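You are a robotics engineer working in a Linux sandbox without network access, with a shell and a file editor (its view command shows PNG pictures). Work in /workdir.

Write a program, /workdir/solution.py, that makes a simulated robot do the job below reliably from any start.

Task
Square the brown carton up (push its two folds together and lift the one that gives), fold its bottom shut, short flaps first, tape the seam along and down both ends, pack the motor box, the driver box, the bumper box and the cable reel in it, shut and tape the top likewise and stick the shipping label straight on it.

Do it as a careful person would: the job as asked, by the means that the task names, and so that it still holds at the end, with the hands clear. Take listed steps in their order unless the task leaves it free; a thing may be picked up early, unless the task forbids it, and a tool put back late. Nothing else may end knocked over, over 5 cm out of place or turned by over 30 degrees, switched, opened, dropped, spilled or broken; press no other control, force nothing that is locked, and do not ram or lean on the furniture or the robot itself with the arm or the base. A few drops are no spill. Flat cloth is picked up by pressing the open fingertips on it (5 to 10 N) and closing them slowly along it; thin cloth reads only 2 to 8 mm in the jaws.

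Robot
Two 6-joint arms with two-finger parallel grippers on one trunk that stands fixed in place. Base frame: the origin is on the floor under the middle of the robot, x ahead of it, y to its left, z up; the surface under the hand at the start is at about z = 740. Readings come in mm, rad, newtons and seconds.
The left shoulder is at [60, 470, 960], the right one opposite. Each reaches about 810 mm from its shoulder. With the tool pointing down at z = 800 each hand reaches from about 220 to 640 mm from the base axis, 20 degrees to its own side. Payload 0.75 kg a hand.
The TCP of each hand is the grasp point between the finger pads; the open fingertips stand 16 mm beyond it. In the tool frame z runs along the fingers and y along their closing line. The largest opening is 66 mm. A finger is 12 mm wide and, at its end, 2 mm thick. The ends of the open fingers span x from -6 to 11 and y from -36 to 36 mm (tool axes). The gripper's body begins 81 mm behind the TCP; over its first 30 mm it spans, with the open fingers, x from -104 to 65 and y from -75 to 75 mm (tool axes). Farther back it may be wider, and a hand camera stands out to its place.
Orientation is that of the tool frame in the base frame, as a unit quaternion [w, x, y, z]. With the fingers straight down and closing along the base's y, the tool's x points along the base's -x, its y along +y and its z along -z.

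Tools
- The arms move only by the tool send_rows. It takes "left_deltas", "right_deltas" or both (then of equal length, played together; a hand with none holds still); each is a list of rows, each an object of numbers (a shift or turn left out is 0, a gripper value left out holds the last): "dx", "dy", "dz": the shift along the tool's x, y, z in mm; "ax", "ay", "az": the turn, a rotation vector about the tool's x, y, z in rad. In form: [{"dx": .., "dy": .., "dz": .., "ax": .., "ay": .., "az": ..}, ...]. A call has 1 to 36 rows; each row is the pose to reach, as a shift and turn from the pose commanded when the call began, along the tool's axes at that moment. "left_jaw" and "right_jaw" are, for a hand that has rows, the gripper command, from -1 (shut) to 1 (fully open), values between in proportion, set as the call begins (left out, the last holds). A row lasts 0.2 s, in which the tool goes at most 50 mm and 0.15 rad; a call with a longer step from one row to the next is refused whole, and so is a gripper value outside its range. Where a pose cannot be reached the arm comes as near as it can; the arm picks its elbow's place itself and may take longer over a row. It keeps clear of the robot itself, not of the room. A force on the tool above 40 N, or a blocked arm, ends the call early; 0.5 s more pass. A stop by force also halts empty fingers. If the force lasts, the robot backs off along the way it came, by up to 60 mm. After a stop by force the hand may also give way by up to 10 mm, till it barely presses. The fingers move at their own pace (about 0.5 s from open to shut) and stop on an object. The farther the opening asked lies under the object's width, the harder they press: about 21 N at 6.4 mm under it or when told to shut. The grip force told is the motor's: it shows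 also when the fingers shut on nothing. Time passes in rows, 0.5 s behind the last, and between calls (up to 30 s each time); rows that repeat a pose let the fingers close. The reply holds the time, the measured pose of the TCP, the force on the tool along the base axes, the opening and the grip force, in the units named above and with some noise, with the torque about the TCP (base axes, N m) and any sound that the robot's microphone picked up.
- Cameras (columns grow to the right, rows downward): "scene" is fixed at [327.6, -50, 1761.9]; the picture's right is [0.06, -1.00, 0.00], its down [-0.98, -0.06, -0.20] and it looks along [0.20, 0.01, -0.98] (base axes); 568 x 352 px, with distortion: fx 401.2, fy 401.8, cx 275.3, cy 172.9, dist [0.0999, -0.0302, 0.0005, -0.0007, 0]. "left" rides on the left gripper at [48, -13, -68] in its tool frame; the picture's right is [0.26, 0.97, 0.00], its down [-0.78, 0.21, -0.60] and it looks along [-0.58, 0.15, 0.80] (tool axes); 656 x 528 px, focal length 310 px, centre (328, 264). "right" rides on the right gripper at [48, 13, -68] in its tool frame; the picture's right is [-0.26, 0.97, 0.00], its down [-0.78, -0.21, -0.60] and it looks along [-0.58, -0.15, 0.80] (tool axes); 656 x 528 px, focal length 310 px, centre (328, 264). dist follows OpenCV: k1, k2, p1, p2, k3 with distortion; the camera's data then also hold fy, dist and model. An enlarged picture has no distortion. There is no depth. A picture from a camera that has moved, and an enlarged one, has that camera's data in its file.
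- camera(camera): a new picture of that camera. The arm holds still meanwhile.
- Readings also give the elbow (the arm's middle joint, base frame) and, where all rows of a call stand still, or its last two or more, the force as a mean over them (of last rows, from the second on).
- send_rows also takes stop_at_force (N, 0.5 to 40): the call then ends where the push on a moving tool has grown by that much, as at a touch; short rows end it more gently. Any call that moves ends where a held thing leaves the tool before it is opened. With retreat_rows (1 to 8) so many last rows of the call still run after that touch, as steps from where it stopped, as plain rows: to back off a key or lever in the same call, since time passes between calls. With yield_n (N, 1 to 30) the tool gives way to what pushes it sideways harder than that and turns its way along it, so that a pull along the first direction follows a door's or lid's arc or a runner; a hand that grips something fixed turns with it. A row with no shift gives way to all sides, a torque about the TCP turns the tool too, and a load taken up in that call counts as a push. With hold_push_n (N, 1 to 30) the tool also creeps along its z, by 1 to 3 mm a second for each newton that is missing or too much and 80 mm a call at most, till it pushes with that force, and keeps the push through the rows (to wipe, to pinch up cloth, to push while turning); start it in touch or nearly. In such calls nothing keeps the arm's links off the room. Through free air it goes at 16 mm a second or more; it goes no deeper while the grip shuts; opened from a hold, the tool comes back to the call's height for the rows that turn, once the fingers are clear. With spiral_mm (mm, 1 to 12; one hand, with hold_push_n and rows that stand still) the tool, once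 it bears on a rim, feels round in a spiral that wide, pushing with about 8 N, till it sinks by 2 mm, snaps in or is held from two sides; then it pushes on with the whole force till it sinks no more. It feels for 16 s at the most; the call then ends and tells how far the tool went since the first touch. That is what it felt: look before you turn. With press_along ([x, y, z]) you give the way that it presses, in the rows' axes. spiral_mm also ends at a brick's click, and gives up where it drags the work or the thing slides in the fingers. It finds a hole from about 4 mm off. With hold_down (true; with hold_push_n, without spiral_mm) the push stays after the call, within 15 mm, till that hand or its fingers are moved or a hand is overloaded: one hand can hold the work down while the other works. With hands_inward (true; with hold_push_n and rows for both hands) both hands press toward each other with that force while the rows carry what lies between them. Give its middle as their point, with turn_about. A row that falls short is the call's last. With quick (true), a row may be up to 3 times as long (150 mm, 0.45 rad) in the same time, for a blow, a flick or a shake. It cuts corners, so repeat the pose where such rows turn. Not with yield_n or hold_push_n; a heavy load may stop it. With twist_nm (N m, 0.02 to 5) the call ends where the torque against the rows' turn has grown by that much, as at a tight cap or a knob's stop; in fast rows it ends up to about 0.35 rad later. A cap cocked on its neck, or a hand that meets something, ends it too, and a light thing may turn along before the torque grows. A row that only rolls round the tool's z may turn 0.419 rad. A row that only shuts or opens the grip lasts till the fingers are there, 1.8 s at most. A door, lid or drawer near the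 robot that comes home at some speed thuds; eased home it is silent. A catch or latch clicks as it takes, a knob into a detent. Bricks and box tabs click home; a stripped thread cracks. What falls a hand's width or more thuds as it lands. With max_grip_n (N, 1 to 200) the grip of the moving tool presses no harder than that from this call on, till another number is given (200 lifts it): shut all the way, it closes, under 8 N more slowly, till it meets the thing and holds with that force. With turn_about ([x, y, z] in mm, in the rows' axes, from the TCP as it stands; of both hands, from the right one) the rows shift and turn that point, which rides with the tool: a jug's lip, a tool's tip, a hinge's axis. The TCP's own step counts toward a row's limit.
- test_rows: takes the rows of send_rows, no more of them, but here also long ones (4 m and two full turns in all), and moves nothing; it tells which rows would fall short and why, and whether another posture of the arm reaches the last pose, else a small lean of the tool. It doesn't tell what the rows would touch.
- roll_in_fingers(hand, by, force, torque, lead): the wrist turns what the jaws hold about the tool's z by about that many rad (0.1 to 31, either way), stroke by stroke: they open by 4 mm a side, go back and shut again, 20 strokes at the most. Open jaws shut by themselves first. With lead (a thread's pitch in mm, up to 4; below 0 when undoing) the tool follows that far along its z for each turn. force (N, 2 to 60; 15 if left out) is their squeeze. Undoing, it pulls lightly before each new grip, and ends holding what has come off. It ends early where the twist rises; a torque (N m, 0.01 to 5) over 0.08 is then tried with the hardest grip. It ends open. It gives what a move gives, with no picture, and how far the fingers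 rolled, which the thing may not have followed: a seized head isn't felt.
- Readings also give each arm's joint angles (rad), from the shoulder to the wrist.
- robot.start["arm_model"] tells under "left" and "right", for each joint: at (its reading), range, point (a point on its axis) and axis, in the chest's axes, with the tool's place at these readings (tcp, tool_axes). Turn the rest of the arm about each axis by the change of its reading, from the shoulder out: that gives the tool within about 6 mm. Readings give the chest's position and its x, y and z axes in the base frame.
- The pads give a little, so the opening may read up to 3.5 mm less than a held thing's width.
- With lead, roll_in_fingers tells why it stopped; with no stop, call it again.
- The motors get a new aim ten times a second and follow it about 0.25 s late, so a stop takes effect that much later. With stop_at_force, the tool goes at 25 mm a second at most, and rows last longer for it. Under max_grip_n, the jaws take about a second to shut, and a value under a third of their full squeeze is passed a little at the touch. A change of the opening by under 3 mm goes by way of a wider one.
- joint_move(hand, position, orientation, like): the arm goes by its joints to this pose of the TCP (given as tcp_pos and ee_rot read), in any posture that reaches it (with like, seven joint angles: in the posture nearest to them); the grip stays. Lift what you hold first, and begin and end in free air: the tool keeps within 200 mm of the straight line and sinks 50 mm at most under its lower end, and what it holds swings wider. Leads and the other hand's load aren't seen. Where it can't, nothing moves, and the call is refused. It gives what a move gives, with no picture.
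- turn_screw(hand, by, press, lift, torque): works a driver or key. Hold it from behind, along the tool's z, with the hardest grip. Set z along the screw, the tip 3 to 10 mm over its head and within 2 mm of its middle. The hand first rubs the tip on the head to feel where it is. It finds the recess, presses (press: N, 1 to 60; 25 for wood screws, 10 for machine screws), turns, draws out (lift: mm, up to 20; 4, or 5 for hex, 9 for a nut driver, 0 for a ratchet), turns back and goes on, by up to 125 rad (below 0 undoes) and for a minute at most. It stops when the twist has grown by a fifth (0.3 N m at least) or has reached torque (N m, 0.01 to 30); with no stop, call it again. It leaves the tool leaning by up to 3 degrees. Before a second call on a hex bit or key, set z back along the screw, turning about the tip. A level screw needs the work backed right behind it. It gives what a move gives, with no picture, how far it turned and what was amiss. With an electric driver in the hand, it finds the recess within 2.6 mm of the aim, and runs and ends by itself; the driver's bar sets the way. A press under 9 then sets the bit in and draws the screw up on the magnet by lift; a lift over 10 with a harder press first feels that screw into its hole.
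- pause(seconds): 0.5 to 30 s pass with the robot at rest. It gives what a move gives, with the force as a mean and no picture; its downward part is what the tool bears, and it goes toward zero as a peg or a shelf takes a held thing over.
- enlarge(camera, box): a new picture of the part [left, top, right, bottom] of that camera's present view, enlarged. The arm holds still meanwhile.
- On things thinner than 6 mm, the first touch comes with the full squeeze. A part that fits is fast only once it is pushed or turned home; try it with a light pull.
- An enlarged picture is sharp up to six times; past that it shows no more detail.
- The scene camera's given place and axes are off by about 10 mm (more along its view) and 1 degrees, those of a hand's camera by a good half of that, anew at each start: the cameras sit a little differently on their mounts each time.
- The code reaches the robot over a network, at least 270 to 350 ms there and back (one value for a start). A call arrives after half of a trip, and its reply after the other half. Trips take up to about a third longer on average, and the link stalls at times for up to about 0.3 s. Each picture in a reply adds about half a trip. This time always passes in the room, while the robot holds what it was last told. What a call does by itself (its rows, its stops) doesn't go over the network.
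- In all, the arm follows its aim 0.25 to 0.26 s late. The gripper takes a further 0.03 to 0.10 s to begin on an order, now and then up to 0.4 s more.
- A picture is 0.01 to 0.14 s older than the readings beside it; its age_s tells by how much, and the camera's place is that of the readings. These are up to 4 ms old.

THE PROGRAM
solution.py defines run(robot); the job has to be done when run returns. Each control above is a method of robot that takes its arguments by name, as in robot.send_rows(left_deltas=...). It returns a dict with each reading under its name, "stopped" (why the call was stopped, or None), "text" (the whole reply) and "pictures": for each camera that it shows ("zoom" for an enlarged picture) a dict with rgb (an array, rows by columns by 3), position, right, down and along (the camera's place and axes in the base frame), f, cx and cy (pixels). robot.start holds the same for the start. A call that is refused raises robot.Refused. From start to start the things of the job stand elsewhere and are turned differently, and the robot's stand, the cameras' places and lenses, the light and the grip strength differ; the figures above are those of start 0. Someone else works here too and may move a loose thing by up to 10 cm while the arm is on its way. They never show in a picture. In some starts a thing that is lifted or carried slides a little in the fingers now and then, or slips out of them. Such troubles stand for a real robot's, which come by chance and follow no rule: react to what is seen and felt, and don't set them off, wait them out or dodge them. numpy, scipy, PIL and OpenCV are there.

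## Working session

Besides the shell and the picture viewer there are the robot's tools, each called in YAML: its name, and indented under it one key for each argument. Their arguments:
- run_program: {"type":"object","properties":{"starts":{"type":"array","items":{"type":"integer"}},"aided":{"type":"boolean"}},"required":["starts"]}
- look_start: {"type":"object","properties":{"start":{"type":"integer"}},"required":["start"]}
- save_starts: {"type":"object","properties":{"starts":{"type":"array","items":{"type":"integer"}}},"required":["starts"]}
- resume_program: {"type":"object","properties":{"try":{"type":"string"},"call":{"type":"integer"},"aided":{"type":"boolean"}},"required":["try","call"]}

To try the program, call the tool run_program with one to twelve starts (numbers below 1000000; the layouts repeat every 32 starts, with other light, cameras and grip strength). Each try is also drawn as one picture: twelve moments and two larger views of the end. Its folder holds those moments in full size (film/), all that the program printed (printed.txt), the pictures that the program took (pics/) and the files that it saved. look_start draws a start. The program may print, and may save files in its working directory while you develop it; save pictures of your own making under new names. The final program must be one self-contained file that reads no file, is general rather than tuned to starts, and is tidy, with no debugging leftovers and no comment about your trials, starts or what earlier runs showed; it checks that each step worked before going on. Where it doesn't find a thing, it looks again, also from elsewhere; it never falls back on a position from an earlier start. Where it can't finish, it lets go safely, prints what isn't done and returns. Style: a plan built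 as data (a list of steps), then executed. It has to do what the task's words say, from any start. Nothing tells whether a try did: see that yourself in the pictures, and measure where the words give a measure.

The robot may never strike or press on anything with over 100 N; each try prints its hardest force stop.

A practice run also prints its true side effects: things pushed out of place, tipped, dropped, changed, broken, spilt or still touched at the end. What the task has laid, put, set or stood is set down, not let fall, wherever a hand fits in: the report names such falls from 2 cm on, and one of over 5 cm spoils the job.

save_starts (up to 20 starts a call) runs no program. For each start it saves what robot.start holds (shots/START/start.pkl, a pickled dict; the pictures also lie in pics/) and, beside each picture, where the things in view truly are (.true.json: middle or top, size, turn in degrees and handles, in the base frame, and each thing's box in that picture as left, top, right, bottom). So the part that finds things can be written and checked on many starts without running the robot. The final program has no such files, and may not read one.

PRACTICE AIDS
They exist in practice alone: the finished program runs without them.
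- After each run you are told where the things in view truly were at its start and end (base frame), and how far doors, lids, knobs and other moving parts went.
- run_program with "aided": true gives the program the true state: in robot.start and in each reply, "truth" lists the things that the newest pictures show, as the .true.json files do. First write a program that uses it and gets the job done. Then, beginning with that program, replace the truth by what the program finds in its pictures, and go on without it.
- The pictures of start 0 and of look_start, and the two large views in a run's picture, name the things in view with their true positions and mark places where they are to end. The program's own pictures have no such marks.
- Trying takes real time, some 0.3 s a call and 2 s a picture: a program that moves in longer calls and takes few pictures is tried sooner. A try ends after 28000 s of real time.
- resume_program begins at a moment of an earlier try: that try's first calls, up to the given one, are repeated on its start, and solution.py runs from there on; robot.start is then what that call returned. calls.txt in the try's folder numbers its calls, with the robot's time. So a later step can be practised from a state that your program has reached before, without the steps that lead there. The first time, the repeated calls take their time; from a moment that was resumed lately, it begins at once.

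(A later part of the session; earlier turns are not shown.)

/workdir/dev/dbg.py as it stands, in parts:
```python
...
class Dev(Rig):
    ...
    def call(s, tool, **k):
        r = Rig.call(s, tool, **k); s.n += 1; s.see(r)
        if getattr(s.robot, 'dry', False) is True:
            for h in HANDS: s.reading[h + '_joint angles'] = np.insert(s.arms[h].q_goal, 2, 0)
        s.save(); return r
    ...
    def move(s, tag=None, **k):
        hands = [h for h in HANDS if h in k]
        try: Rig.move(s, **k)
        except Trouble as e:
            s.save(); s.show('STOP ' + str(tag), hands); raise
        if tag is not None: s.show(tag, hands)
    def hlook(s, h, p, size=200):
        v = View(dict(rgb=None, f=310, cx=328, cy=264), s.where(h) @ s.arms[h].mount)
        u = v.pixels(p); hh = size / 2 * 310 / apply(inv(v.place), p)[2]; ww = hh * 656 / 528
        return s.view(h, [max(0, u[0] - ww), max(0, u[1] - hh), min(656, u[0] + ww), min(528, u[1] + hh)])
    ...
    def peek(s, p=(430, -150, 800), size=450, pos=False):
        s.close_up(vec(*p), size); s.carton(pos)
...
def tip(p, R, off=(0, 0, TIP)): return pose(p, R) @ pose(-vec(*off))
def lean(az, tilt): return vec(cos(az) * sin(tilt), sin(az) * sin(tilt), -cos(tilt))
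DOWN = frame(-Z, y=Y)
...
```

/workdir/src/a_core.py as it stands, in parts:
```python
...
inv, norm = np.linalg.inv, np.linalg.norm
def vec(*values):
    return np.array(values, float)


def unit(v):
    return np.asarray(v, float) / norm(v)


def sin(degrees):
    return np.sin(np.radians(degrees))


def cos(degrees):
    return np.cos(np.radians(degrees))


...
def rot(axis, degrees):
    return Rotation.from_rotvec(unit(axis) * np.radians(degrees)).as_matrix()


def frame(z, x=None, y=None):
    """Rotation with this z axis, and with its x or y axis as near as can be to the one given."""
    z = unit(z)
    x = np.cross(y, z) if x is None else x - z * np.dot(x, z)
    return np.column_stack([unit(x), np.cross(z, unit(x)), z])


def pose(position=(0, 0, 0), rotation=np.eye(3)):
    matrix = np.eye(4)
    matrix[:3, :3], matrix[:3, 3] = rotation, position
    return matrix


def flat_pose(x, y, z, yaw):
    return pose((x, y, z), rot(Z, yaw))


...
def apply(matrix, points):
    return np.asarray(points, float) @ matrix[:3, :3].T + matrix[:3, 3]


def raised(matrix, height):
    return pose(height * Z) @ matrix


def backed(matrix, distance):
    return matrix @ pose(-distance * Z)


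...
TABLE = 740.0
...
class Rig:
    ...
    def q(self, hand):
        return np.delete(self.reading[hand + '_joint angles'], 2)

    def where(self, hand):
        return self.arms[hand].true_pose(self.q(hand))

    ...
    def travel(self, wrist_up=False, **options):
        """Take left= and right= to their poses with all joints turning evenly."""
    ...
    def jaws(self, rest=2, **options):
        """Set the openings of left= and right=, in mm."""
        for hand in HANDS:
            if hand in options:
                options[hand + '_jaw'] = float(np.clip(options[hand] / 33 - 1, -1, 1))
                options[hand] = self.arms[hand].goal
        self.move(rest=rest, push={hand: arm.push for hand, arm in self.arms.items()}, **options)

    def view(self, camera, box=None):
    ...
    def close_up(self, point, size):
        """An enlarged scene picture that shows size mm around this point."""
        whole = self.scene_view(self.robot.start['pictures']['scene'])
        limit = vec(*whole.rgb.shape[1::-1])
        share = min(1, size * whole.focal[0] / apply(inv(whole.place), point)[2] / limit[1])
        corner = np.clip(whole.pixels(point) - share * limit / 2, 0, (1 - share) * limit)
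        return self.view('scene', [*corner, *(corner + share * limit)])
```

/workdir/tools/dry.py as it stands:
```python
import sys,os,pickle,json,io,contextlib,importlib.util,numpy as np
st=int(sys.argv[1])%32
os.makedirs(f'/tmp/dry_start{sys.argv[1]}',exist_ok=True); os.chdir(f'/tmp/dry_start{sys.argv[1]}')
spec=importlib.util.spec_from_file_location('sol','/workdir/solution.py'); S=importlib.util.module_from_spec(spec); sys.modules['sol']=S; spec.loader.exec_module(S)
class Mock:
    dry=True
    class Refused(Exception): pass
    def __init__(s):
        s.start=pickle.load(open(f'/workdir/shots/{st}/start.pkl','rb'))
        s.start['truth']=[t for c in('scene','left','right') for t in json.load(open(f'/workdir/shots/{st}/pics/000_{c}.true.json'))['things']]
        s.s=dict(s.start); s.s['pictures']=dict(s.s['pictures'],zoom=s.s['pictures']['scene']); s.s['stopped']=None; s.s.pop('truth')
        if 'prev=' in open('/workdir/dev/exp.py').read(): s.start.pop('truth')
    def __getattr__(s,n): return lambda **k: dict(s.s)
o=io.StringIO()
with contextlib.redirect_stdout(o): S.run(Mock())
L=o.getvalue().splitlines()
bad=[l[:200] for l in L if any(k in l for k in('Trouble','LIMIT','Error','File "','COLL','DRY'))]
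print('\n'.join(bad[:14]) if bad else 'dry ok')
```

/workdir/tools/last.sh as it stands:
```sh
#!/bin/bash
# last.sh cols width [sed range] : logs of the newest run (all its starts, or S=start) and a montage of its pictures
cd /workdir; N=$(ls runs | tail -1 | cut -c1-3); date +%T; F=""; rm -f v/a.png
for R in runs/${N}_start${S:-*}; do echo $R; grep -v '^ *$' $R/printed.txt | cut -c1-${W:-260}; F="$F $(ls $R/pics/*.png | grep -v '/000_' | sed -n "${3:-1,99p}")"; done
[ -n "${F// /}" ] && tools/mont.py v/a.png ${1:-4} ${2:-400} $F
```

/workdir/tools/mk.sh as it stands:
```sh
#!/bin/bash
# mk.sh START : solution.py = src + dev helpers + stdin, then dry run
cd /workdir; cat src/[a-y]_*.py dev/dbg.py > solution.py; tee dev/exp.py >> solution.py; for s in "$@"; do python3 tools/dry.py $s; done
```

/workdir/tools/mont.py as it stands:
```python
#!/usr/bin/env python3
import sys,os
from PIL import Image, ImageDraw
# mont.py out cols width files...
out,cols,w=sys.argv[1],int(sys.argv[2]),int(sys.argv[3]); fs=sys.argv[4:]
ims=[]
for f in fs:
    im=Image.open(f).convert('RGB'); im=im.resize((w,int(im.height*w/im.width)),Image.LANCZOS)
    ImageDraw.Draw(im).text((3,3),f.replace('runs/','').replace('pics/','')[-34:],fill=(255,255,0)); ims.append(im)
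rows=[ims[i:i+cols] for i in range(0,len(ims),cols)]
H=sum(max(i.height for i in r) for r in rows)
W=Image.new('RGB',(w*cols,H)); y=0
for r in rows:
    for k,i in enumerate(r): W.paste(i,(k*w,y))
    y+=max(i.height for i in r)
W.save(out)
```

```bash
cd /workdir; tools/last.sh 4 380
```

```text
14:32:45
runs/022_start10
[5 t=11] table |l p[324 -123 749] e[0.4 1.2 -3.2] F[-2 9 5] w0.0 |r p[408 -410 755] e[-0.6 -0.3 2.9] F[-10 -3 18] w0.0
[-134.7    1.3   -3.2] [ -58.6 -275.3    2.9]
[-133.5   -3.8   10.6] [ -58.  -275.2    4.1]
[-117.3   -2.4    3.3]
[8 t=15] pin |l p[343 -125 753] e[0.2 -0.8 -0.2] F[-2 6 5] w0.0
[-115.8   -0.9    0.6]
[9 t=17] touch |l p[343 -126 753] e[-0.3 -1.4 -0.1] F[-2 7 12] w0.0 |r p[409 -390 757] e[0.3 0.5 2.6] F[2 -4 -4] w0.0
[-116.3   -1.4    0.7] [ -57.6 -254.4    5.5]
[10 t=20] arc20 |r p[409 -383 798] e[0.4 -1.8 0.3] F[4 -5 -6] w0.0
    :y-92.0t0[476,-124,742] bB:0 bT:0 bw:161 fB:-0 fT:0 i:y-92.0tNone[434,-123,819] lB:0 lw:19 rB:0
[12 t=24] arc45 |r p[409 -352 853] e[0.7 -1.5 2.4] F[4 -5 -2] w0.0
    :y-92.0t1[476,-124,743] bB:0 bT:0 bw:136 fB:1 i:y-92.0tNone[432,-123,819] lB:0 lw:44 rB:1 rT:-0 rw:44
[14 t=27] arc70 |r p[409 -302 886] e[0.7 -2.1 0.4] F[-2 -3 -4] w0.0
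    :y-92.0t1[476,-124,742] bB:1 bT:0 bw:112 fB:0 i:y-92.0tNone[433,-123,819] lB:0 lw:68 rB:0 rT:-0 rw:68
[16 t=30] arc90 |r p[411 -255 894] e[2.5 -3.5 -0.8] F[-5 -4 0] w0.0
    :y-92.0t0[476,-124,742] bB:1 bT:0 bw:92 fB:-0 i:y-92.0tNone[434,-123,818] lB:0 lw:88 rB:0 rT:-0 rw:88
[18 t=33] arc70 |r p[408 -300 886] e[-0.6 -0.9 0.6] F[2 1 2] w0.0
    :y-92.0t0[476,-124,742] bB:1 bT:0 bw:111 fB:-0 i:y-92.0tNone[434,-123,818] lB:0 lw:69 rB:0 rT:-0 rw:69
[20 t=37] arc45 |r p[408 -349 852] e[-0.3 0.9 1.2] F[1 0 1] w0.0
    :y-92.0t0[476,-124,742] bB:1 bT:0 bw:135 fB:-0 i:y-92.0tNone[434,-123,818] lB:0 lw:45 rB:0 rT:-0 rw:45
[22 t=40] arc20 |r p[407 -381 797] e[-1.5 0.5 -1.3] F[-5 0 3] w0.0
    :y-92.0t0[476,-124,742] bB:1 bT:0 bw:148 fB:-0 i:y-92.0tNone[434,-123,818] lB:0 lw:32 rB:0 rT:-0
```

View /workdir/v/a.png

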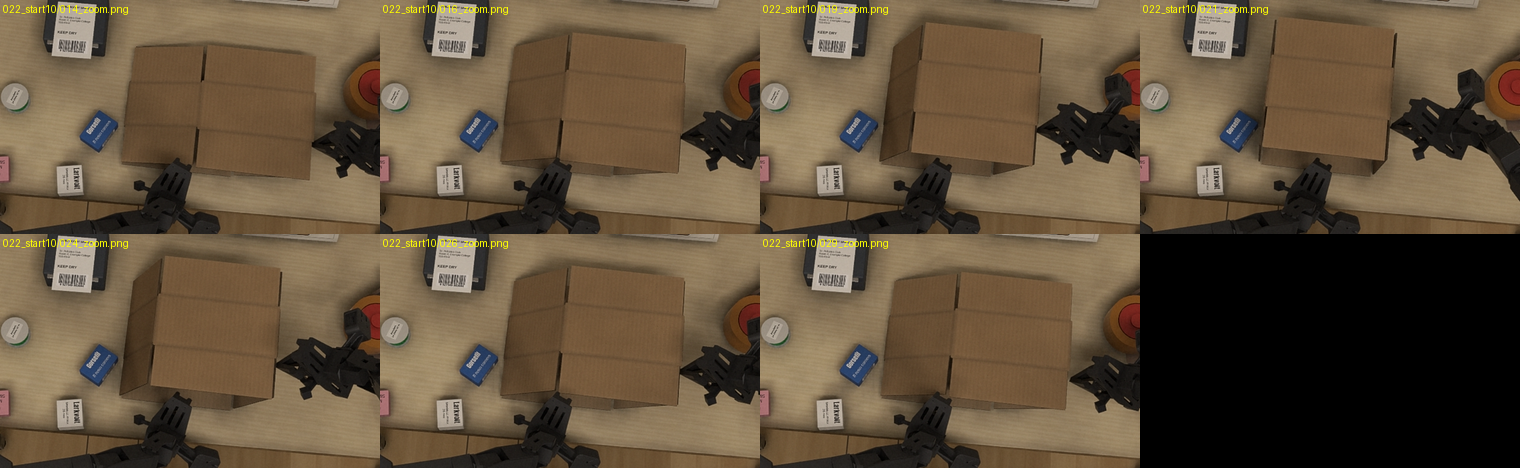

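```bash
cd /workdir
tools/mk.sh 10 <<'E'
def main(robot):
    b=Dev(robot,prev=('022_start10',17))
    RR=frame(lean(70,42),x=rot(Z,70)@Y)
    C=flat_pose(470,-125,TABLE,0)
    R=lambda y,z: C@tip((-55,y,z),RR)
    def arc(a): return R(-110-140*cos(a)-5*sin(a),4+140*sin(a)-4*cos(a))
    a0=90
    b.call('pause',seconds=20)
    for a1 in(25,105,40,120,50,135,70):
        b.move(right=[arc(a) for a in np.linspace(a0,a1,10)[1:]],speed=60,tag=f'arc{a1}'); a0=a1
        b.peek()
    b.call('pause',seconds=20); b.peek()
E
```

```text
dry ok
```

resume_program:
  try: "022_start10"
  call: 17
  aided: true

```text
start 10: the program ran to its end; ended at 107 s after 17 calls; force stops 0; side effects: spares carton front bottom is still touched; spares carton back bottom is still touched; picture: runs/023_start10/film.png
truly, at the start (base frame, mm): brown carton middle [470.0, -125.0, 742.0], turned -90.0 degrees; motor box middle [311.0, 81.0, 759.0], turned -171.0 degrees; brown carton inside top [428.0, -125.0, 818.0], turned -90.0 degrees; driver box middle [320.0, 238.0, 751.0], turned 98.0 degrees; bumper box middle [414.0, 36.0, 756.0], turned -30.0 degrees; cable reel middle [467.0, 207.0, 757.0], turned -19.0 degrees; shipping label middle [600.0, 100.0, 815.0], turned -90.0 degrees; brown carton left bottom flap middle [388.0, -90.0, 748.0], turned to 0.0 degrees (shut 90.0, open 0.0); brown carton front bottom flap middle [384.0, -125.0, 742.0], turned to 0.0 degrees (shut 90.0, open 0.0); brown carton back bottom flap middle [384.0, -275.0, 751.0], turned to 0.0 degrees (shut 90.0, open 0.0); brown carton left wall middle [470.0, -90.0, 748.0], turned to 2.0 degrees (shut 90.0, open 0.0); brown carton back wall middle [470.0, -275.0, 751.0], turned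 to 178.0 degrees (shut 90.0, open 0.0); label feeder middle [626.0, 100.0, 777.0], turned -90.0 degrees; brown carton left top flap middle [552.0, -90.0, 748.0], turned to 0.0 degrees (shut 90.0, open 0.0); brown carton front top flap middle [556.0, -125.0, 742.0], turned to 0.0 degrees (shut 90.0, open 0.0); brown carton back top flap middle [556.0, -275.0, 751.0], turned to 0.0 degrees (shut 90.0, open 0.0)
truly, at the end (base frame, mm): brown carton middle [477.0, -126.0, 743.0], turned -93.0 degrees; motor box middle [311.0, 81.0, 759.0], turned -171.0 degrees; brown carton inside top [434.0, -124.0, 819.0], turned -93.0 degrees; driver box middle [320.0, 238.0, 751.0], turned 98.0 degrees; bumper box middle [414.0, 50.0, 756.0], turned -20.0 degrees; cable reel middle [467.0, 207.0, 757.0], turned -19.0 degrees; shipping label middle [600.0, 100.0, 815.0], turned -90.0 degrees; brown carton front bottom flap middle [391.0, -122.0, 742.0], turned to 0.9 degrees (shut 90.0, open 0.0); brown carton right bottom flap middle [391.0, -184.0, 801.0], turned to 1.4 degrees (shut 90.0, open 0.0); brown carton right wall middle [473.0, -188.0, 803.0], turned to 130.4 degrees (shut 90.0, open 0.0); brown carton back bottom flap middle [393.0, -25.0, 858.0], turned to 1.6 degrees (shut 90.0, open 0.0); brown carton left bottom flap middle [401.0, 38.0, 799.0], turned to 0.0 degrees (shut 90.0, open 0.0); brown carton right top flap middle [556.0, -192.0, 804.0], turned to -0.0 degrees (shut 90.0, open 0.0); brown carton back wall middle [479.0, -29.0, 860.0], turned to 49.6 degrees (shut 90.0, open 0.0); brown carton left wall middle [483.0, 34.0, 800.0], turned to 130.4 degrees (shut 90.0, open 0.0); brown carton front top flap middle [563.0, -130.0, 744.0], turned to 0.0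 degrees (shut 90.0, open 0.0)
truly, parts that move: brown carton left bottom flap turns from 90 (shut) to 0 (open) degrees: 0 at the start, 0 to 0 on the way, 0 at the end; brown carton front bottom flap turns from 90 (shut) to 0 (open) degrees: 0 at the start, -0.3 to 0.9 on the way, 0.9 at the end; brown carton back bottom flap turns from 90 (shut) to 0 (open) degrees: 0 at the start, 0 to 1.6 on the way, 1.6 at the end; brown carton left wall turns from 90 (shut) to 0 (open) degrees: 2 at the start, 2 to 130.4 on the way, 130.4 at the end; brown carton back wall turns from 90 (shut) to 0 (open) degrees: 178 at the start, 45.6 to 178 on the way, 49.6 at the end; brown carton left top flap turns from 90 (shut) to 0 (open) degrees: 0 at the start, 0 to 0 on the way, 0 at the end; brown carton front top flap turns from 90 (shut) to 0 (open) degrees: 0 at the start, 0 to 0 on the way, 0 at the end; brown carton back top flap turns from 90 (shut) to 0 (open) degrees: 0 at the start, -4.4 to 0 on the way, -4.4 at the end
```

```bash
cd /workdir; tools/last.sh 4 380
```

```text
14:38:09
runs/023_start10
[19 t=56] arc25 |r p[409 -374 812] e[-2.3 0.4 0.1] F[-3 1 3] w0.0
    :y-92.0t0[476,-124,742] bB:1 bw:140 fB:-0 i:y-92.0tNone[434,-123,818] lB:0 lw:40 rB:0 rT:-0 rw:40
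[21 t=60] arc105 |r p[414 -217 893] e[2.2 -3.4 0.4] F[-5 -4 0] w0.0
    :y-92.0t0[476,-124,742] bB:1 bT:0 bw:76 fB:-0 i:y-92.0tNone[434,-123,818] lB:0 lw:104 rB:0 rT:-0 rw:104
[23 t=65] arc40 |r p[412 -354 844] e[0.5 1.8 1.1] F[1 0 3] w0.0
    :y-92.0t0[476,-124,742] bB:1 bT:0 bw:134 fB:-0 i:y-92.0tNone[434,-123,818] lB:0 lw:46 rB:0 rT:-0 rw:46
[25 t=70] arc120 |r p[415 -183 880] e[3.5 -3.8 0.5] F[-4 -4 2] w0.0
    :y-92.0t0[476,-124,742] bB:1 bT:0 bw:62 fB:-0 fT:0 i:y-92.0tNone[434,-123,818] lB:0 rB:0 rT:-0 rw:118
[27 t=75] arc50 |r p[411 -338 860] e[0. 1. -0.4] F[2 0 3] w0.0
    :y-92.0t0[476,-124,742] bB:1 bT:0 bw:121 fB:-0 i:y-92.0tNone[434,-123,818] lB:0 lw:59 rB:0 rT:-0 rw:59
[29 t=80] arc135 |r p[415 -152 858] e[3.3 -2.5 0.5] F[-7 -7 5] w0.0
    :y-92.0t1[477,-126,745] bB:1 bT:-4 bw:46 fB:-0 fT:0 i:y-92.0tNone[433,-124,821] lB:0 rB:3 rT:-0 rw:134
[31 t=85] arc70 |r p[411 -297 887] e[-0.8 0.3 0.7] F[1 1 2] w0.0
    :y-93.0t1[477,-126,743] bB:2 bw:50 fB:1 fT:0 i:y-93.0tNone[434,-124,819] lB:0 lw:130 rB:2 rT:-0 rw:130
    :y-93.0t1[477,-126,743] bB:2 bw:50 fB:1 fT:0 i:y-93.0tNone[434,-124,819] lB:0 lw:130 rB:1 rT:-0 rw:130
```

```bash
cd /workdir
tools/mk.sh 10 <<'E'
def main(robot):
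    b=Dev(robot,prev=('022_start10',17))
    RR=frame(lean(70,42),x=rot(Z,70)@Y)
    C=flat_pose(470,-125,TABLE,0)
    R=lambda y,z: C@tip((-55,y,z),RR)
    def arc(a): return R(-110-140*cos(a)-5*sin(a),4+140*sin(a)-4*cos(a))
    a0=90
    for a1,n in((120,[5]),(45,[]),(120,[15]),(50,[]),(120,[30,30]),(55,[]),(55,[30])):
        b.move(right=[arc(a) for a in np.linspace(a0,a1,10)[1:]],speed=90); a0=a1
        for t in n: b.call('pause',seconds=t)
        if a1<90: b.peek()
E
```

```text
dry ok
```

resume_program:
  try: "022_start10"
  call: 17
  aided: true

```text
start 10: the program ran to its end; ended at 172 s after 16 calls; force stops 0; side effects: spares carton front bottom is still touched; picture: runs/024_start10/film.png
truly, at the start (base frame, mm): brown carton middle [470.0, -125.0, 742.0], turned -90.0 degrees; motor box middle [311.0, 81.0, 759.0], turned -171.0 degrees; brown carton inside top [428.0, -125.0, 818.0], turned -90.0 degrees; driver box middle [320.0, 238.0, 751.0], turned 98.0 degrees; bumper box middle [414.0, 36.0, 756.0], turned -30.0 degrees; cable reel middle [467.0, 207.0, 757.0], turned -19.0 degrees; shipping label middle [600.0, 100.0, 815.0], turned -90.0 degrees; brown carton left bottom flap middle [388.0, -90.0, 748.0], turned to 0.0 degrees (shut 90.0, open 0.0); brown carton front bottom flap middle [384.0, -125.0, 742.0], turned to 0.0 degrees (shut 90.0, open 0.0); brown carton back bottom flap middle [384.0, -275.0, 751.0], turned to 0.0 degrees (shut 90.0, open 0.0); brown carton left wall middle [470.0, -90.0, 748.0], turned to 2.0 degrees (shut 90.0, open 0.0); brown carton back wall middle [470.0, -275.0, 751.0], turned to 178.0 degrees (shut 90.0, open 0.0); label feeder middle [626.0, 100.0, 777.0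], turned -90.0 degrees; brown carton left top flap middle [552.0, -90.0, 748.0], turned to 0.0 degrees (shut 90.0, open 0.0); brown carton front top flap middle [556.0, -125.0, 742.0], turned to 0.0 degrees (shut 90.0, open 0.0); brown carton back top flap middle [556.0, -275.0, 751.0], turned to 0.0 degrees (shut 90.0, open 0.0)
truly, at the end (base frame, mm): brown carton middle [477.0, -124.0, 742.0], turned -92.0 degrees; motor box middle [311.0, 81.0, 759.0], turned -171.0 degrees; driver box middle [320.0, 238.0, 751.0], turned 98.0 degrees; bumper box middle [413.0, 44.0, 756.0], turned -26.0 degrees; cable reel middle [467.0, 207.0, 757.0], turned -19.0 degrees; shipping label middle [600.0, 100.0, 815.0], turned -90.0 degrees; brown carton front bottom flap middle [390.0, -121.0, 742.0], turned to -0.1 degrees (shut 90.0, open 0.0); brown carton right bottom flap middle [390.0, -256.0, 814.0], turned to 0.4 degrees (shut 90.0, open 0.0); brown carton right wall middle [473.0, -259.0, 814.0], turned to 71.7 degrees (shut 90.0, open 0.0); brown carton left bottom flap middle [397.0, -33.0, 816.0], turned to 0.0 degrees (shut 90.0, open 0.0); brown carton back bottom flap middle [389.0, -168.0, 887.0], turned to 0.9 degrees (shut 90.0, open 0.0); brown carton right top flap middle [555.0, -261.0, 814.0], turned to 0.0 degrees (shut 90.0, open 0.0); brown carton back wall middle [475.0, -171.0, 888.0], turned to 108.3 degrees (shut 90.0, open 0.0); brown carton left wall middle [479.0, -36.0, 816.0], turned to 71.7 degrees (shut 90.0, open 0.0); brown carton back top flap middle [561.0, -173.0, 888.0], turned to 0.0 degrees (shut 90.0, open 0.0); brown carton front top flap middle [563.0, -126.0, 742.0], turned to 0.0 degrees (shut 90.0, open 0.0)
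truly, parts that move: brown carton left bottom flap turns from 90 (shut) to 0 (open) degrees: 0 at the start, 0 to 0 on the way, 0 at the end; brown carton front bottom flap turns from 90 (shut) to 0 (open) degrees: 0 at the start, -0.1 to 0 on the way, -0.1 at the end; brown carton back bottom flap turns from 90 (shut) to 0 (open) degrees: 0 at the start, 0 to 1.1 on the way, 0.9 at the end; brown carton left wall turns from 90 (shut) to 0 (open) degrees: 2 at the start, 2 to 120.4 on the way, 71.7 at the end; brown carton back wall turns from 90 (shut) to 0 (open) degrees: 178 at the start, 59.6 to 178 on the way, 108.3 at the end; brown carton left top flap turns from 90 (shut) to 0 (open) degrees: 0 at the start, 0 to 0 on the way, 0 at the end; brown carton front top flap turns from 90 (shut) to 0 (open) degrees: 0 at the start, 0 to 0 on the way, 0 at the end; brown carton back top flap turns from 90 (shut) to 0 (open) degrees: 0 at the start, 0 to 0 on the way, 0 at the end
```

```bash
cd /workdir; tools/last.sh 4 380
```

```text
14:43:21
runs/024_start10
    :y-92.0t0[476,-124,742] bB:1 bw:112 fB:-0 fT:0 lB:0 lw:68 rB:0 rT:-0 rw:68
    :y-92.0t0[476,-124,742] bB:1 bT:0 bw:109 fB:-0 lB:0 lw:71 rB:0 rT:-0 rw:71
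    :y-92.0t0[476,-124,742] bB:1 bT:0 bw:108 fB:-0 fT:0 lB:0 lw:72 rB:0 rT:0 rw:72
    :y-92.0t0[477,-124,742] bB:1 bT:0 bw:108 fB:-0 fT:0 lB:0 lw:72 rB:0 rT:0 rw:72
```

```bash
cd /workdir
tools/mk.sh 10 <<'E'
def aim(b,h,eye,target):
    m=b.arms[h].mount; v=unit(m[:3,2]-0.42*m[:3,1]); R=frame(target-eye,x=Z)@frame(v,x=X).T
    return pose(eye-R@m[:3,3],R)
def main(robot):
    b=Dev(robot)
    b.travel(right=pose((250,-330,1050),frame(-Z,x=X)))
    b.close_up(vec(504,-513,770),330); g=b.truth['red tape gun']; print(g)
    G=flat_pose(*g['handles'][0],g['yaw'])@pose((125,26,0)); print(G[:3,3]); b.mem['G']=G
    for eye,t,s in (((-10,-50,230),(60,-35,0),150),((10,-160,150),(80,-45,0),120),((40,90,160),(90,-45,0),110)):
        t=apply(G,t); M=aim(b,'right',apply(G,eye),t)
        b.travel(right=M); b.hlook('right',t,s)
E
```

```text
  File "/workdir/solution.py", line 424, in run
  File "/workdir/solution.py", line 436, in main
KeyError: 'red tape gun'
```

```bash
cd /workdir; tools/mk.sh 10 <<'E'
def aim(b,h,eye,target):
    m=b.arms[h].mount; v=unit(m[:3,2]-0.42*m[:3,1]); R=frame(target-eye,x=-X)@frame(v,x=X).T
    return pose(eye-R@m[:3,3],R)
def main(robot):
    b=Dev(robot)
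    b.travel(right=pose((300,-250,1000),DOWN))
    b.close_up(vec(504,-513,770),300); print(b.truth.get('red tape gun'))
    G=flat_pose(504,-513,769,5)@pose((31,9,0)); print(G[:3,3])
    for eye,t,s in (((40,-40,200),(60,-35,0),150),((10,-150,140),(80,-45,0),120),((20,70,170),(90,-45,0),110)):
        t=apply(G,t); M=aim(b,'right',apply(G,eye),t)
        b.travel(right=M); b.hlook('right',t,s); print(M[:3,3])
E
```

```text
  File "/workdir/solution.py", line 440, in main
  File "/workdir/solution.py", line 297, in travel
  File "/workdir/solution.py", line 415, in solve
  File "/workdir/solution.py", line 167, in solve
    raise Trouble(f'the {self.name} arm cannot reach {np.round(target[:3, 3])}')
sol.Trouble: the right arm cannot reach [ 615. -544.  894.]
```

```bash
cd /workdir; sed -e 's/x=-X)@frame/x=Z)@frame/' -e 's/((40,-40,200),/((-30,-40,200),/' -e 's/((10,-150,140),/((0,-150,140),/' -e 's/((20,70,170),/((0,70,170),/' -e 's/pose((300,-250,1000),DOWN)/pose((300,-250,1000),frame(-Z,x=Y))/' dev/exp.py > /tmp/e.py; sed -i 's/x=Z)@frame/x=Y)@frame/' /tmp/e.py; tools/mk.sh 10 < /tmp/e.py
```

```text
dry ok
```

run_program:
  starts: [10]
  aided: true

```text
start 10: the program ran to its end; ended at 20 s after 10 calls; force stops 0; side effects: none; picture: runs/025_start10/film.png
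truly, at the start (base frame, mm): brown carton middle [470.0, -125.0, 742.0], turned -90.0 degrees; motor box middle [311.0, 81.0, 759.0], turned -171.0 degrees; brown carton inside top [428.0, -125.0, 818.0], turned -90.0 degrees; driver box middle [320.0, 238.0, 751.0], turned 98.0 degrees; bumper box middle [414.0, 36.0, 756.0], turned -30.0 degrees; cable reel middle [467.0, 207.0, 757.0], turned -19.0 degrees; shipping label middle [600.0, 100.0, 815.0], turned -90.0 degrees; brown carton left bottom flap middle [388.0, -90.0, 748.0], turned to 0.0 degrees (shut 90.0, open 0.0); brown carton front bottom flap middle [384.0, -125.0, 742.0], turned to 0.0 degrees (shut 90.0, open 0.0); brown carton back bottom flap middle [384.0, -275.0, 751.0], turned to 0.0 degrees (shut 90.0, open 0.0); brown carton left wall middle [470.0, -90.0, 748.0], turned to 2.0 degrees (shut 90.0, open 0.0); brown carton back wall middle [470.0, -275.0, 751.0], turned to 178.0 degrees (shut 90.0, open 0.0); label feeder middle [626.0, 100.0, 777.0], turned -90.0 degrees; brown carton left top flap middle [552.0, -90.0, 748.0], turned to 0.0 degrees (shut 90.0, open 0.0); brown carton front top flap middle [556.0, -125.0, 742.0], turned to 0.0 degrees (shut 90.0, open 0.0); brown carton back top flap middle [556.0, -275.0, 751.0], turned to 0.0 degrees (shut 90.0, open 0.0)
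truly, at the end (base frame, mm): brown carton middle [470.0, -125.0, 742.0], turned -90.0 degrees; motor box middle [311.0, 81.0, 759.0], turned -171.0 degrees; brown carton inside top [428.0, -125.0, 818.0], turned -90.0 degrees; driver box middle [320.0, 238.0, 751.0], turned 98.0 degrees; bumper box middle [414.0, 36.0, 756.0], turned -30.0 degrees; cable reel middle [467.0, 207.0, 757.0], turned -19.0 degrees; shipping label middle [600.0, 100.0, 815.0], turned -90.0 degrees; red tape gun middle [504.0, -513.0, 769.0], turned 5.0 degrees; brown carton back top flap middle [556.0, -275.0, 751.0], turned to 0.0 degrees (shut 90.0, open 0.0); brown carton back wall middle [470.0, -275.0, 751.0], turned to 178.0 degrees (shut 90.0, open 0.0); brown carton back bottom flap middle [384.0, -275.0, 751.0], turned to 0.0 degrees (shut 90.0, open 0.0); brown carton left bottom flap middle [388.0, -90.0, 748.0], turned to 0.0 degrees (shut 90.0, open 0.0); brown carton left wall middle [470.0, -90.0, 748.0], turned to 2.0 degrees (shut 90.0, open 0.0); brown carton front bottom flap middle [384.0, -125.0, 742.0], turned to 0.0 degrees (shut 90.0, open 0.0); label feeder middle [626.0, 100.0, 777.0], turned -90.0 degrees; leaflet middle [819.0, -220.0, 873.0], turned -90.0 degrees
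truly, parts that move: brown carton left bottom flap turns from 90 (shut) to 0 (open) degrees: 0 at the start, 0 to 0 on the way, 0 at the end; brown carton front bottom flap turns from 90 (shut) to 0 (open) degrees: 0 at the start, 0 to 0 on the way, 0 at the end; brown carton back bottom flap turns from 90 (shut) to 0 (open) degrees: 0 at the start, 0 to 0 on the way, 0 at the end; brown carton left wall turns from 90 (shut) to 0 (open) degrees: 2 at the start, 2 to 2 on the way, 2 at the end; brown carton back wall turns from 90 (shut) to 0 (open) degrees: 178 at the start, 178 to 178 on the way, 178 at the end; brown carton left top flap turns from 90 (shut) to 0 (open) degrees: 0 at the start, 0 to 0 on the way, 0 at the end; brown carton front top flap turns from 90 (shut) to 0 (open) degrees: 0 at the start, 0 to 0 on the way, 0 at the end; brown carton back top flap turns from 90 (shut) to 0 (open) degrees: 0 at the start, 0 to 0 on the way, 0 at the end
```

```bash
cd /workdir; tools/last.sh 2 640
```

```text
14:50:07
runs/025_start10
None
[ 534.1 -501.3  769. ]
[ 532.  -569.7  892.6]
[ 575.8 -630.3  832.4]
[ 547.7 -495.6  887.8]
```

View /workdir/v/a.png

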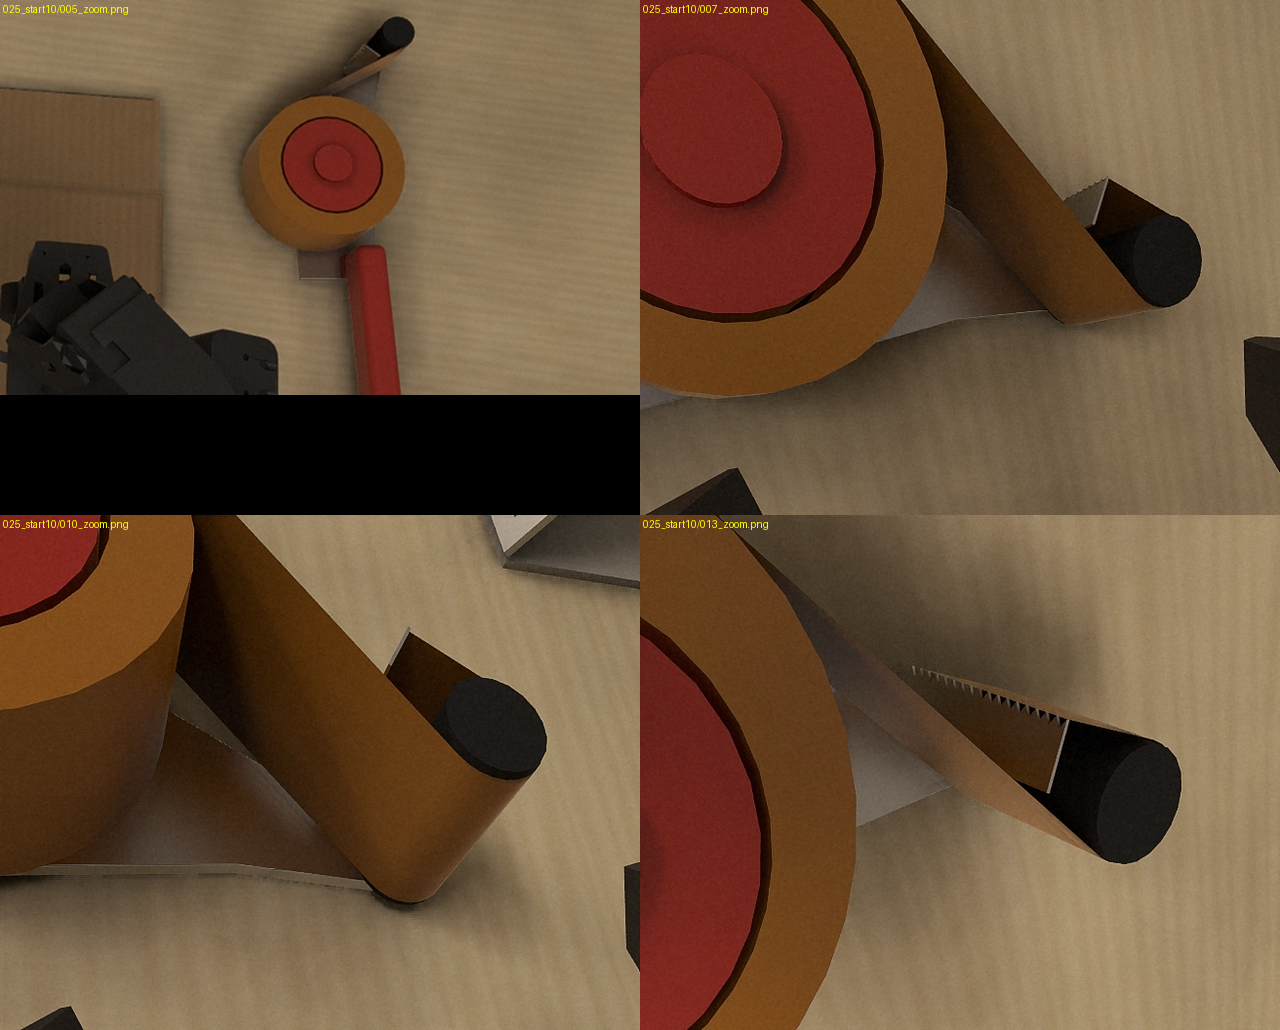

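```bash
cd /workdir
cat >> dev/dbg.py <<'E'
def guninfo(b, tag=''):
    g = b.fresh.get('red tape gun')
    if not g: return print('   no gun')
    I = inv(b.where('right') @ inv(b.mem['grip']))
    print('   gun', tag, 'centre', apply(I, g['centre']) + (36.5, 9.5, 0), 'handle', apply(I, g['handles'][0]) + (130, 26.4, 0), 'yaw', g['yaw'], 'tilt', g['tilt'], [n for n in b.fresh if 'tape' in n and 'gun' not in n])
E
tools/mk.sh 10 <<'E'
def main(robot):
    b=Dev(robot)
    G=flat_pose(504,-513,769,5)@pose((36.5,9.5,0))
    grip=pose((-78,-26,-2),frame(lean(0,25),y=Y)); b.mem['grip']=grip
    RL=frame(lean(-55,35),y=rot(Z,-55)@Y)
    b.travel(right=backed(G@grip,90),left=tip((440,-60,800),RL),left_jaw=-1); b.view('right')
    b.move(right=G@grip,speed=60,tag='at'); b.jaws(right=0,rest=4,tag='shut'); b.view('right'); guninfo(b)
    b.arms['right'].load=(3.0,apply(inv(grip),(0,-5,0)))
    b.move(right=raised(G@grip,60),left=tip((440,-60,750),RL),push=dict(left=-10*Z),speed=40,rest=5,tag='lift'); b.view('right'); guninfo(b)
    print((b.q('right')-b.arms['right'].q_goal)*1000)
    ROLLER=vec(105,-61,0)
    def gun(x,z,a=0): return pose((x,-250,z),rot(Y,a)@np.column_stack([-Z,X,-Y]))@pose(-ROLLER)@grip
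    b.move(right=raised(G@grip,200)); b.travel(right=gun(570,820),tag='up'); b.view('right'); guninfo(b); b.view('left')
    b.move(right=gun(570,765),speed=30,tag='down'); b.move(right=gun(570,765),push=dict(right=-5*Z),rest=3,tag='press'); print(b.reading['text'][-300:])
    for x in (540,480,420):
        b.move(right=gun(x,765),speed=30,push=dict(right=-5*Z),tag=f'x{x}'); b.view('right'); guninfo(b); print((b.q('right')-b.arms['right'].q_goal)*1000)
    b.hlook('left',vec(490,-250,770),200)
E
```

```text
dry ok
```

run_program:
  starts: [10]
  aided: true

```text
start 10: the program ran to its end; ended at 38 s after 22 calls; force stops 0; side effects: spares carton left is still touched; spares gun is still touched; picture: runs/026_start10/film.png
truly, at the start (base frame, mm): brown carton middle [470.0, -125.0, 742.0], turned -90.0 degrees; motor box middle [311.0, 81.0, 759.0], turned -171.0 degrees; brown carton inside top [428.0, -125.0, 818.0], turned -90.0 degrees; driver box middle [320.0, 238.0, 751.0], turned 98.0 degrees; bumper box middle [414.0, 36.0, 756.0], turned -30.0 degrees; cable reel middle [467.0, 207.0, 757.0], turned -19.0 degrees; shipping label middle [600.0, 100.0, 815.0], turned -90.0 degrees; brown carton left bottom flap middle [388.0, -90.0, 748.0], turned to 0.0 degrees (shut 90.0, open 0.0); brown carton front bottom flap middle [384.0, -125.0, 742.0], turned to 0.0 degrees (shut 90.0, open 0.0); brown carton back bottom flap middle [384.0, -275.0, 751.0], turned to 0.0 degrees (shut 90.0, open 0.0); brown carton left wall middle [470.0, -90.0, 748.0], turned to 2.0 degrees (shut 90.0, open 0.0); brown carton back wall middle [470.0, -275.0, 751.0], turned to 178.0 degrees (shut 90.0, open 0.0); label feeder middle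 [626.0, 100.0, 777.0], turned -90.0 degrees; brown carton left top flap middle [552.0, -90.0, 748.0], turned to 0.0 degrees (shut 90.0, open 0.0); brown carton front top flap middle [556.0, -125.0, 742.0], turned to 0.0 degrees (shut 90.0, open 0.0); brown carton back top flap middle [556.0, -275.0, 751.0], turned to 0.0 degrees (shut 90.0, open 0.0)
truly, at the end (base frame, mm): brown carton middle [474.0, -132.0, 742.0], turned -90.0 degrees; motor box middle [311.0, 81.0, 759.0], turned -171.0 degrees; brown carton inside top [432.0, -132.0, 818.0], turned -90.0 degrees; driver box middle [320.0, 238.0, 751.0], turned 98.0 degrees; bumper box middle [414.0, 36.0, 756.0], turned -30.0 degrees; cable reel middle [467.0, 207.0, 757.0], turned -19.0 degrees; shipping label middle [600.0, 100.0, 815.0], turned -90.0 degrees; brown carton left bottom flap middle [392.0, -96.0, 748.0], turned to 0.0 degrees (shut 90.0, open 0.0); brown carton left wall middle [475.0, -97.0, 748.0], turned to 2.0 degrees (shut 90.0, open 0.0); red tape gun middle [478.0, -245.0, 906.0], turned 85.0 degrees; brown carton front bottom flap middle [388.0, -131.0, 742.0], turned to 0.1 degrees (shut 90.0, open 0.0); brown carton left top flap middle [557.0, -97.0, 748.0], turned to 0.0 degrees (shut 90.0, open 0.0); brown carton front top flap middle [561.0, -132.0, 742.0], turned to -0.0 degrees (shut 90.0, open 0.0); brown carton back wall middle [474.0, -282.0, 751.0], turned to 178.0 degrees (shut 90.0, open 0.0); brown carton back bottom flap middle [387.0, -281.0, 751.0], turned to 0.0 degrees (shut 90.0, open 0.0); brown carton back top flap middle [560.0, -282.0, 751.0], turned to 0.5 degrees (shut 90.0, open 0.0)
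truly, parts that move: brown carton left bottom flap turns from 90 (shut) to 0 (open) degrees: 0 at the start, 0 to 0 on the way, 0 at the end; brown carton front bottom flap turns from 90 (shut) to 0 (open) degrees: 0 at the start, 0 to 0.1 on the way, 0.1 at the end; brown carton back bottom flap turns from 90 (shut) to 0 (open) degrees: 0 at the start, 0 to 0 on the way, 0 at the end; brown carton left wall turns from 90 (shut) to 0 (open) degrees: 2 at the start, 2 to 2 on the way, 2 at the end; brown carton back wall turns from 90 (shut) to 0 (open) degrees: 178 at the start, 178 to 178 on the way, 178 at the end; brown carton left top flap turns from 90 (shut) to 0 (open) degrees: 0 at the start, 0 to 0 on the way, 0 at the end; brown carton front top flap turns from 90 (shut) to 0 (open) degrees: 0 at the start, 0 to 0 on the way, -0 at the end; brown carton back top flap turns from 90 (shut) to 0 (open) degrees: 0 at the start, 0 to 0.6 on the way, 0.5 at the end
```

```bash
cd /workdir; tools/last.sh 5 320
```

```text
14:53:47
runs/026_start10
[5 t=9] at |r p[465 -535 767] e[0.6 -2.2 0.3] F[-3 0 4] w66.1
[6 t=12] shut |r p[465 -534 767] e[1. -1.3 -0.3] F[-5 0 3] w22.1
   gun  centre [-1.  -1.   0.5] handle [-0.7 -3.3  0.1] yaw 6.0 tilt 0 []
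[8 t=16] lift |l p[433 -51 764] e[-1.9 1.4 0.4] F[-6 9 14] w0.0 |r p[466 -534 828] e[2.1 -1.1 0.5] F[0 0 -9] w21.8
   gun  centre [ 1.7 -1.9 -6.4] handle [ 3.5 -1.4 12.3] yaw 4.0 tilt 12 []
[  2.8   2.9  -8.7 -34.8   1.2  34.9]
[11 t=23] up |r p[604 -247 1001] e[-0.7 0.8 -1.9] F[-12 -1 -5] w21.8
   gun  centre [-5.3  3.2 -5.3] handle [-1.7  1.1 16.2] yaw 86.0 tilt 103 []
[14 t=27] down |r p[604 -247 944] e[-0.9 1.2 -3.5] F[1 0 0] w21.8
[15 t=28] press |r p[604 -247 942] e[-0.7 1.4 -6.1] F[3 0 3] w21.8
ipper_force: 26.6
right_joint angles: [0.068, 0.826, 0.0, 1.061, 1.201, 1.365, 1.306]
right_elbow: [320.0, -452.1, 1119.8]
right joints allow a turn about the tool's z of: [1.745, -4.363]
chest position: [-0.2, 0.1, 960.0]
chest axes: [[1.0, 0.0, 0.0002], [0.0, 1.0, -0.0001], [-0.0002, 0.0001, 1.0]]
[16 t=30] x540 |r p[574 -249 943] e[-0.9 -0.9 -4.9] F[10 1 -4] w21.8
   gun  centre [-4.5  4.5 -5.9] handle [-1.9  2.  15.1] yaw 87.0 tilt 103 []
[-1.6  5.3  7.5  1.3 -2.  -8.7]
[18 t=34] x480 |r p[517 -248 944] e[1.7 -0.4 -4.2] F[8 0 -2] w21.8
   gun  centre [-4.7  4.8 -5.5] handle [-1.1  2.8 15.7] yaw 85.0 tilt 103 []
[-0.6  8.7 -0.2  3.7 -7.7 -6. ]
[20 t=37] x420 |r p[457 -249 945] e[2.2 -0.9 -3.5] F[8 0 -2] w21.8
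   gun  centre [-2.9  5.3 -6.1] handle [-0.4  2.4 16.3] yaw 85.0 tilt 103 []
[-1.7  9.8 -5.  -1.2 -4.5 -5.3]
```

View /workdir/v/a.png

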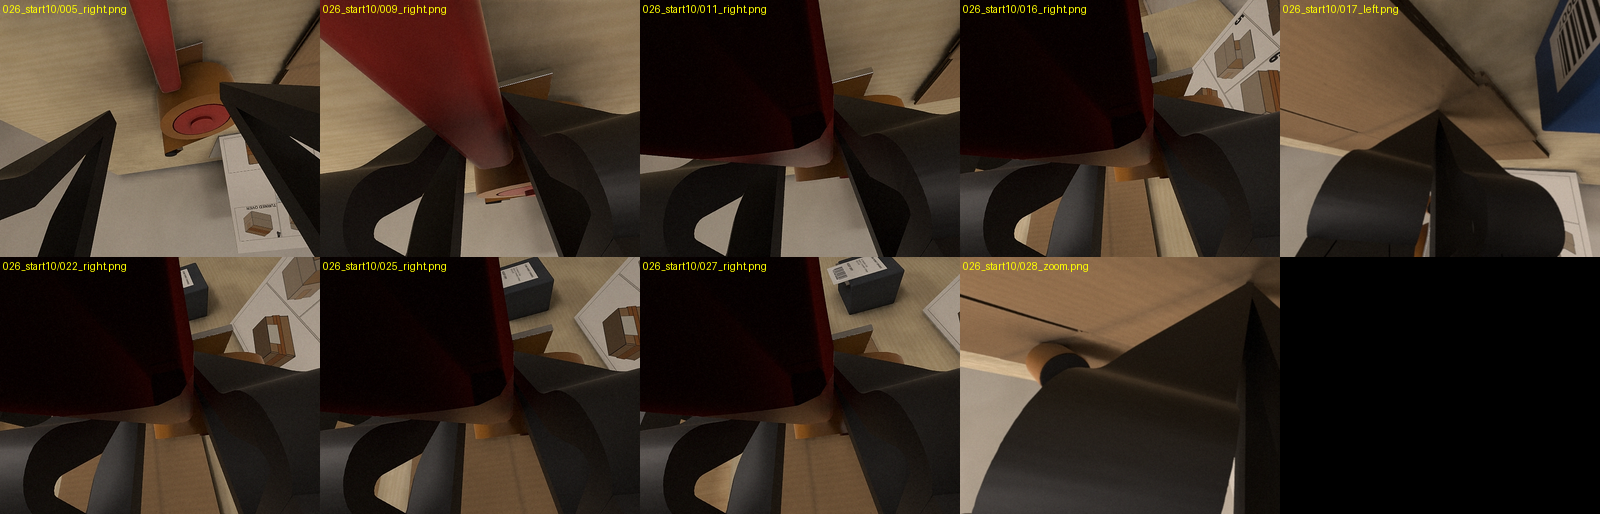

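```bash
cd /workdir; cat >> dev/dbg.py <<'E'
def regrip(b):
    g = b.fresh['red tape gun']; I = inv(b.where('right')); c, h = apply(I, g['centre']), apply(I, g['handles'][0])
    x = unit((c - h) * (1, 0, 1)); y = Y * np.sign(b.mem['grip'][1, 1]); R = np.column_stack([x, y, np.cross(x, y)])
    b.mem['grip'] = inv(pose((c + h) / 2, R) @ pose((83.2, 18, 0))); print('   grip', b.mem['grip'][:3, 3], b.mem['grip'][:3, 2] * 100)
    return b.mem['grip']
def aim(b, h, eye, target, x=-Z):
    m = b.arms[h].mount; v = unit(m[:3, 2] - 0.3 * m[:3, 1]); R = frame(vec(*target) - eye, x=x) @ frame(v, x=X).T
    return pose(eye - R @ m[:3, 3], R)
E
tools/mk.sh 10 <<'E'
def main(robot):
    b=Dev(robot,prev=('026_start10',22))
    b.fresh=b.truth; grip=regrip(b)
    ROLLER=vec(105,-61,0)
    def gun(x,z,a=0): return pose((x,-230,z),rot(Y,a)@np.column_stack([-Z,X,-Y]))@pose(-ROLLER)@grip
    RL=frame(lean(-80,50),x=rot(Z,-80)@Y); off=vec(0,-34*np.sign(RL[2,1]),16)
    b.move(right=raised(b.arms['right'].goal,50),left=raised(b.arms['left'].goal,80))
    b.travel(left=tip((480,-100,800),RL,off),right=gun(570,800),left_jaw=1)
    b.move(right=gun(570,765),left=tip((480,-100,750),RL,off),speed=30,push=dict(left=-12*Z),tag='down'); b.hlook('left',vec(560,-230,770),120)
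    b.move(right=gun(570,765),push=dict(right=-10*Z),rest=8,tag='press'); b.hlook('left',vec(560,-230,770),120)
    for x in (540,480,420):
        b.move(right=gun(x,765),speed=30,push=dict(right=-8*Z),tag=f'x{x}'); b.view('left'); guninfo(b); print((b.q('right')-b.arms['right'].q_goal)*1000)
    b.move(right=gun(420,800),speed=30,tag='up'); b.view('left')
E
```

```text
dry ok
```

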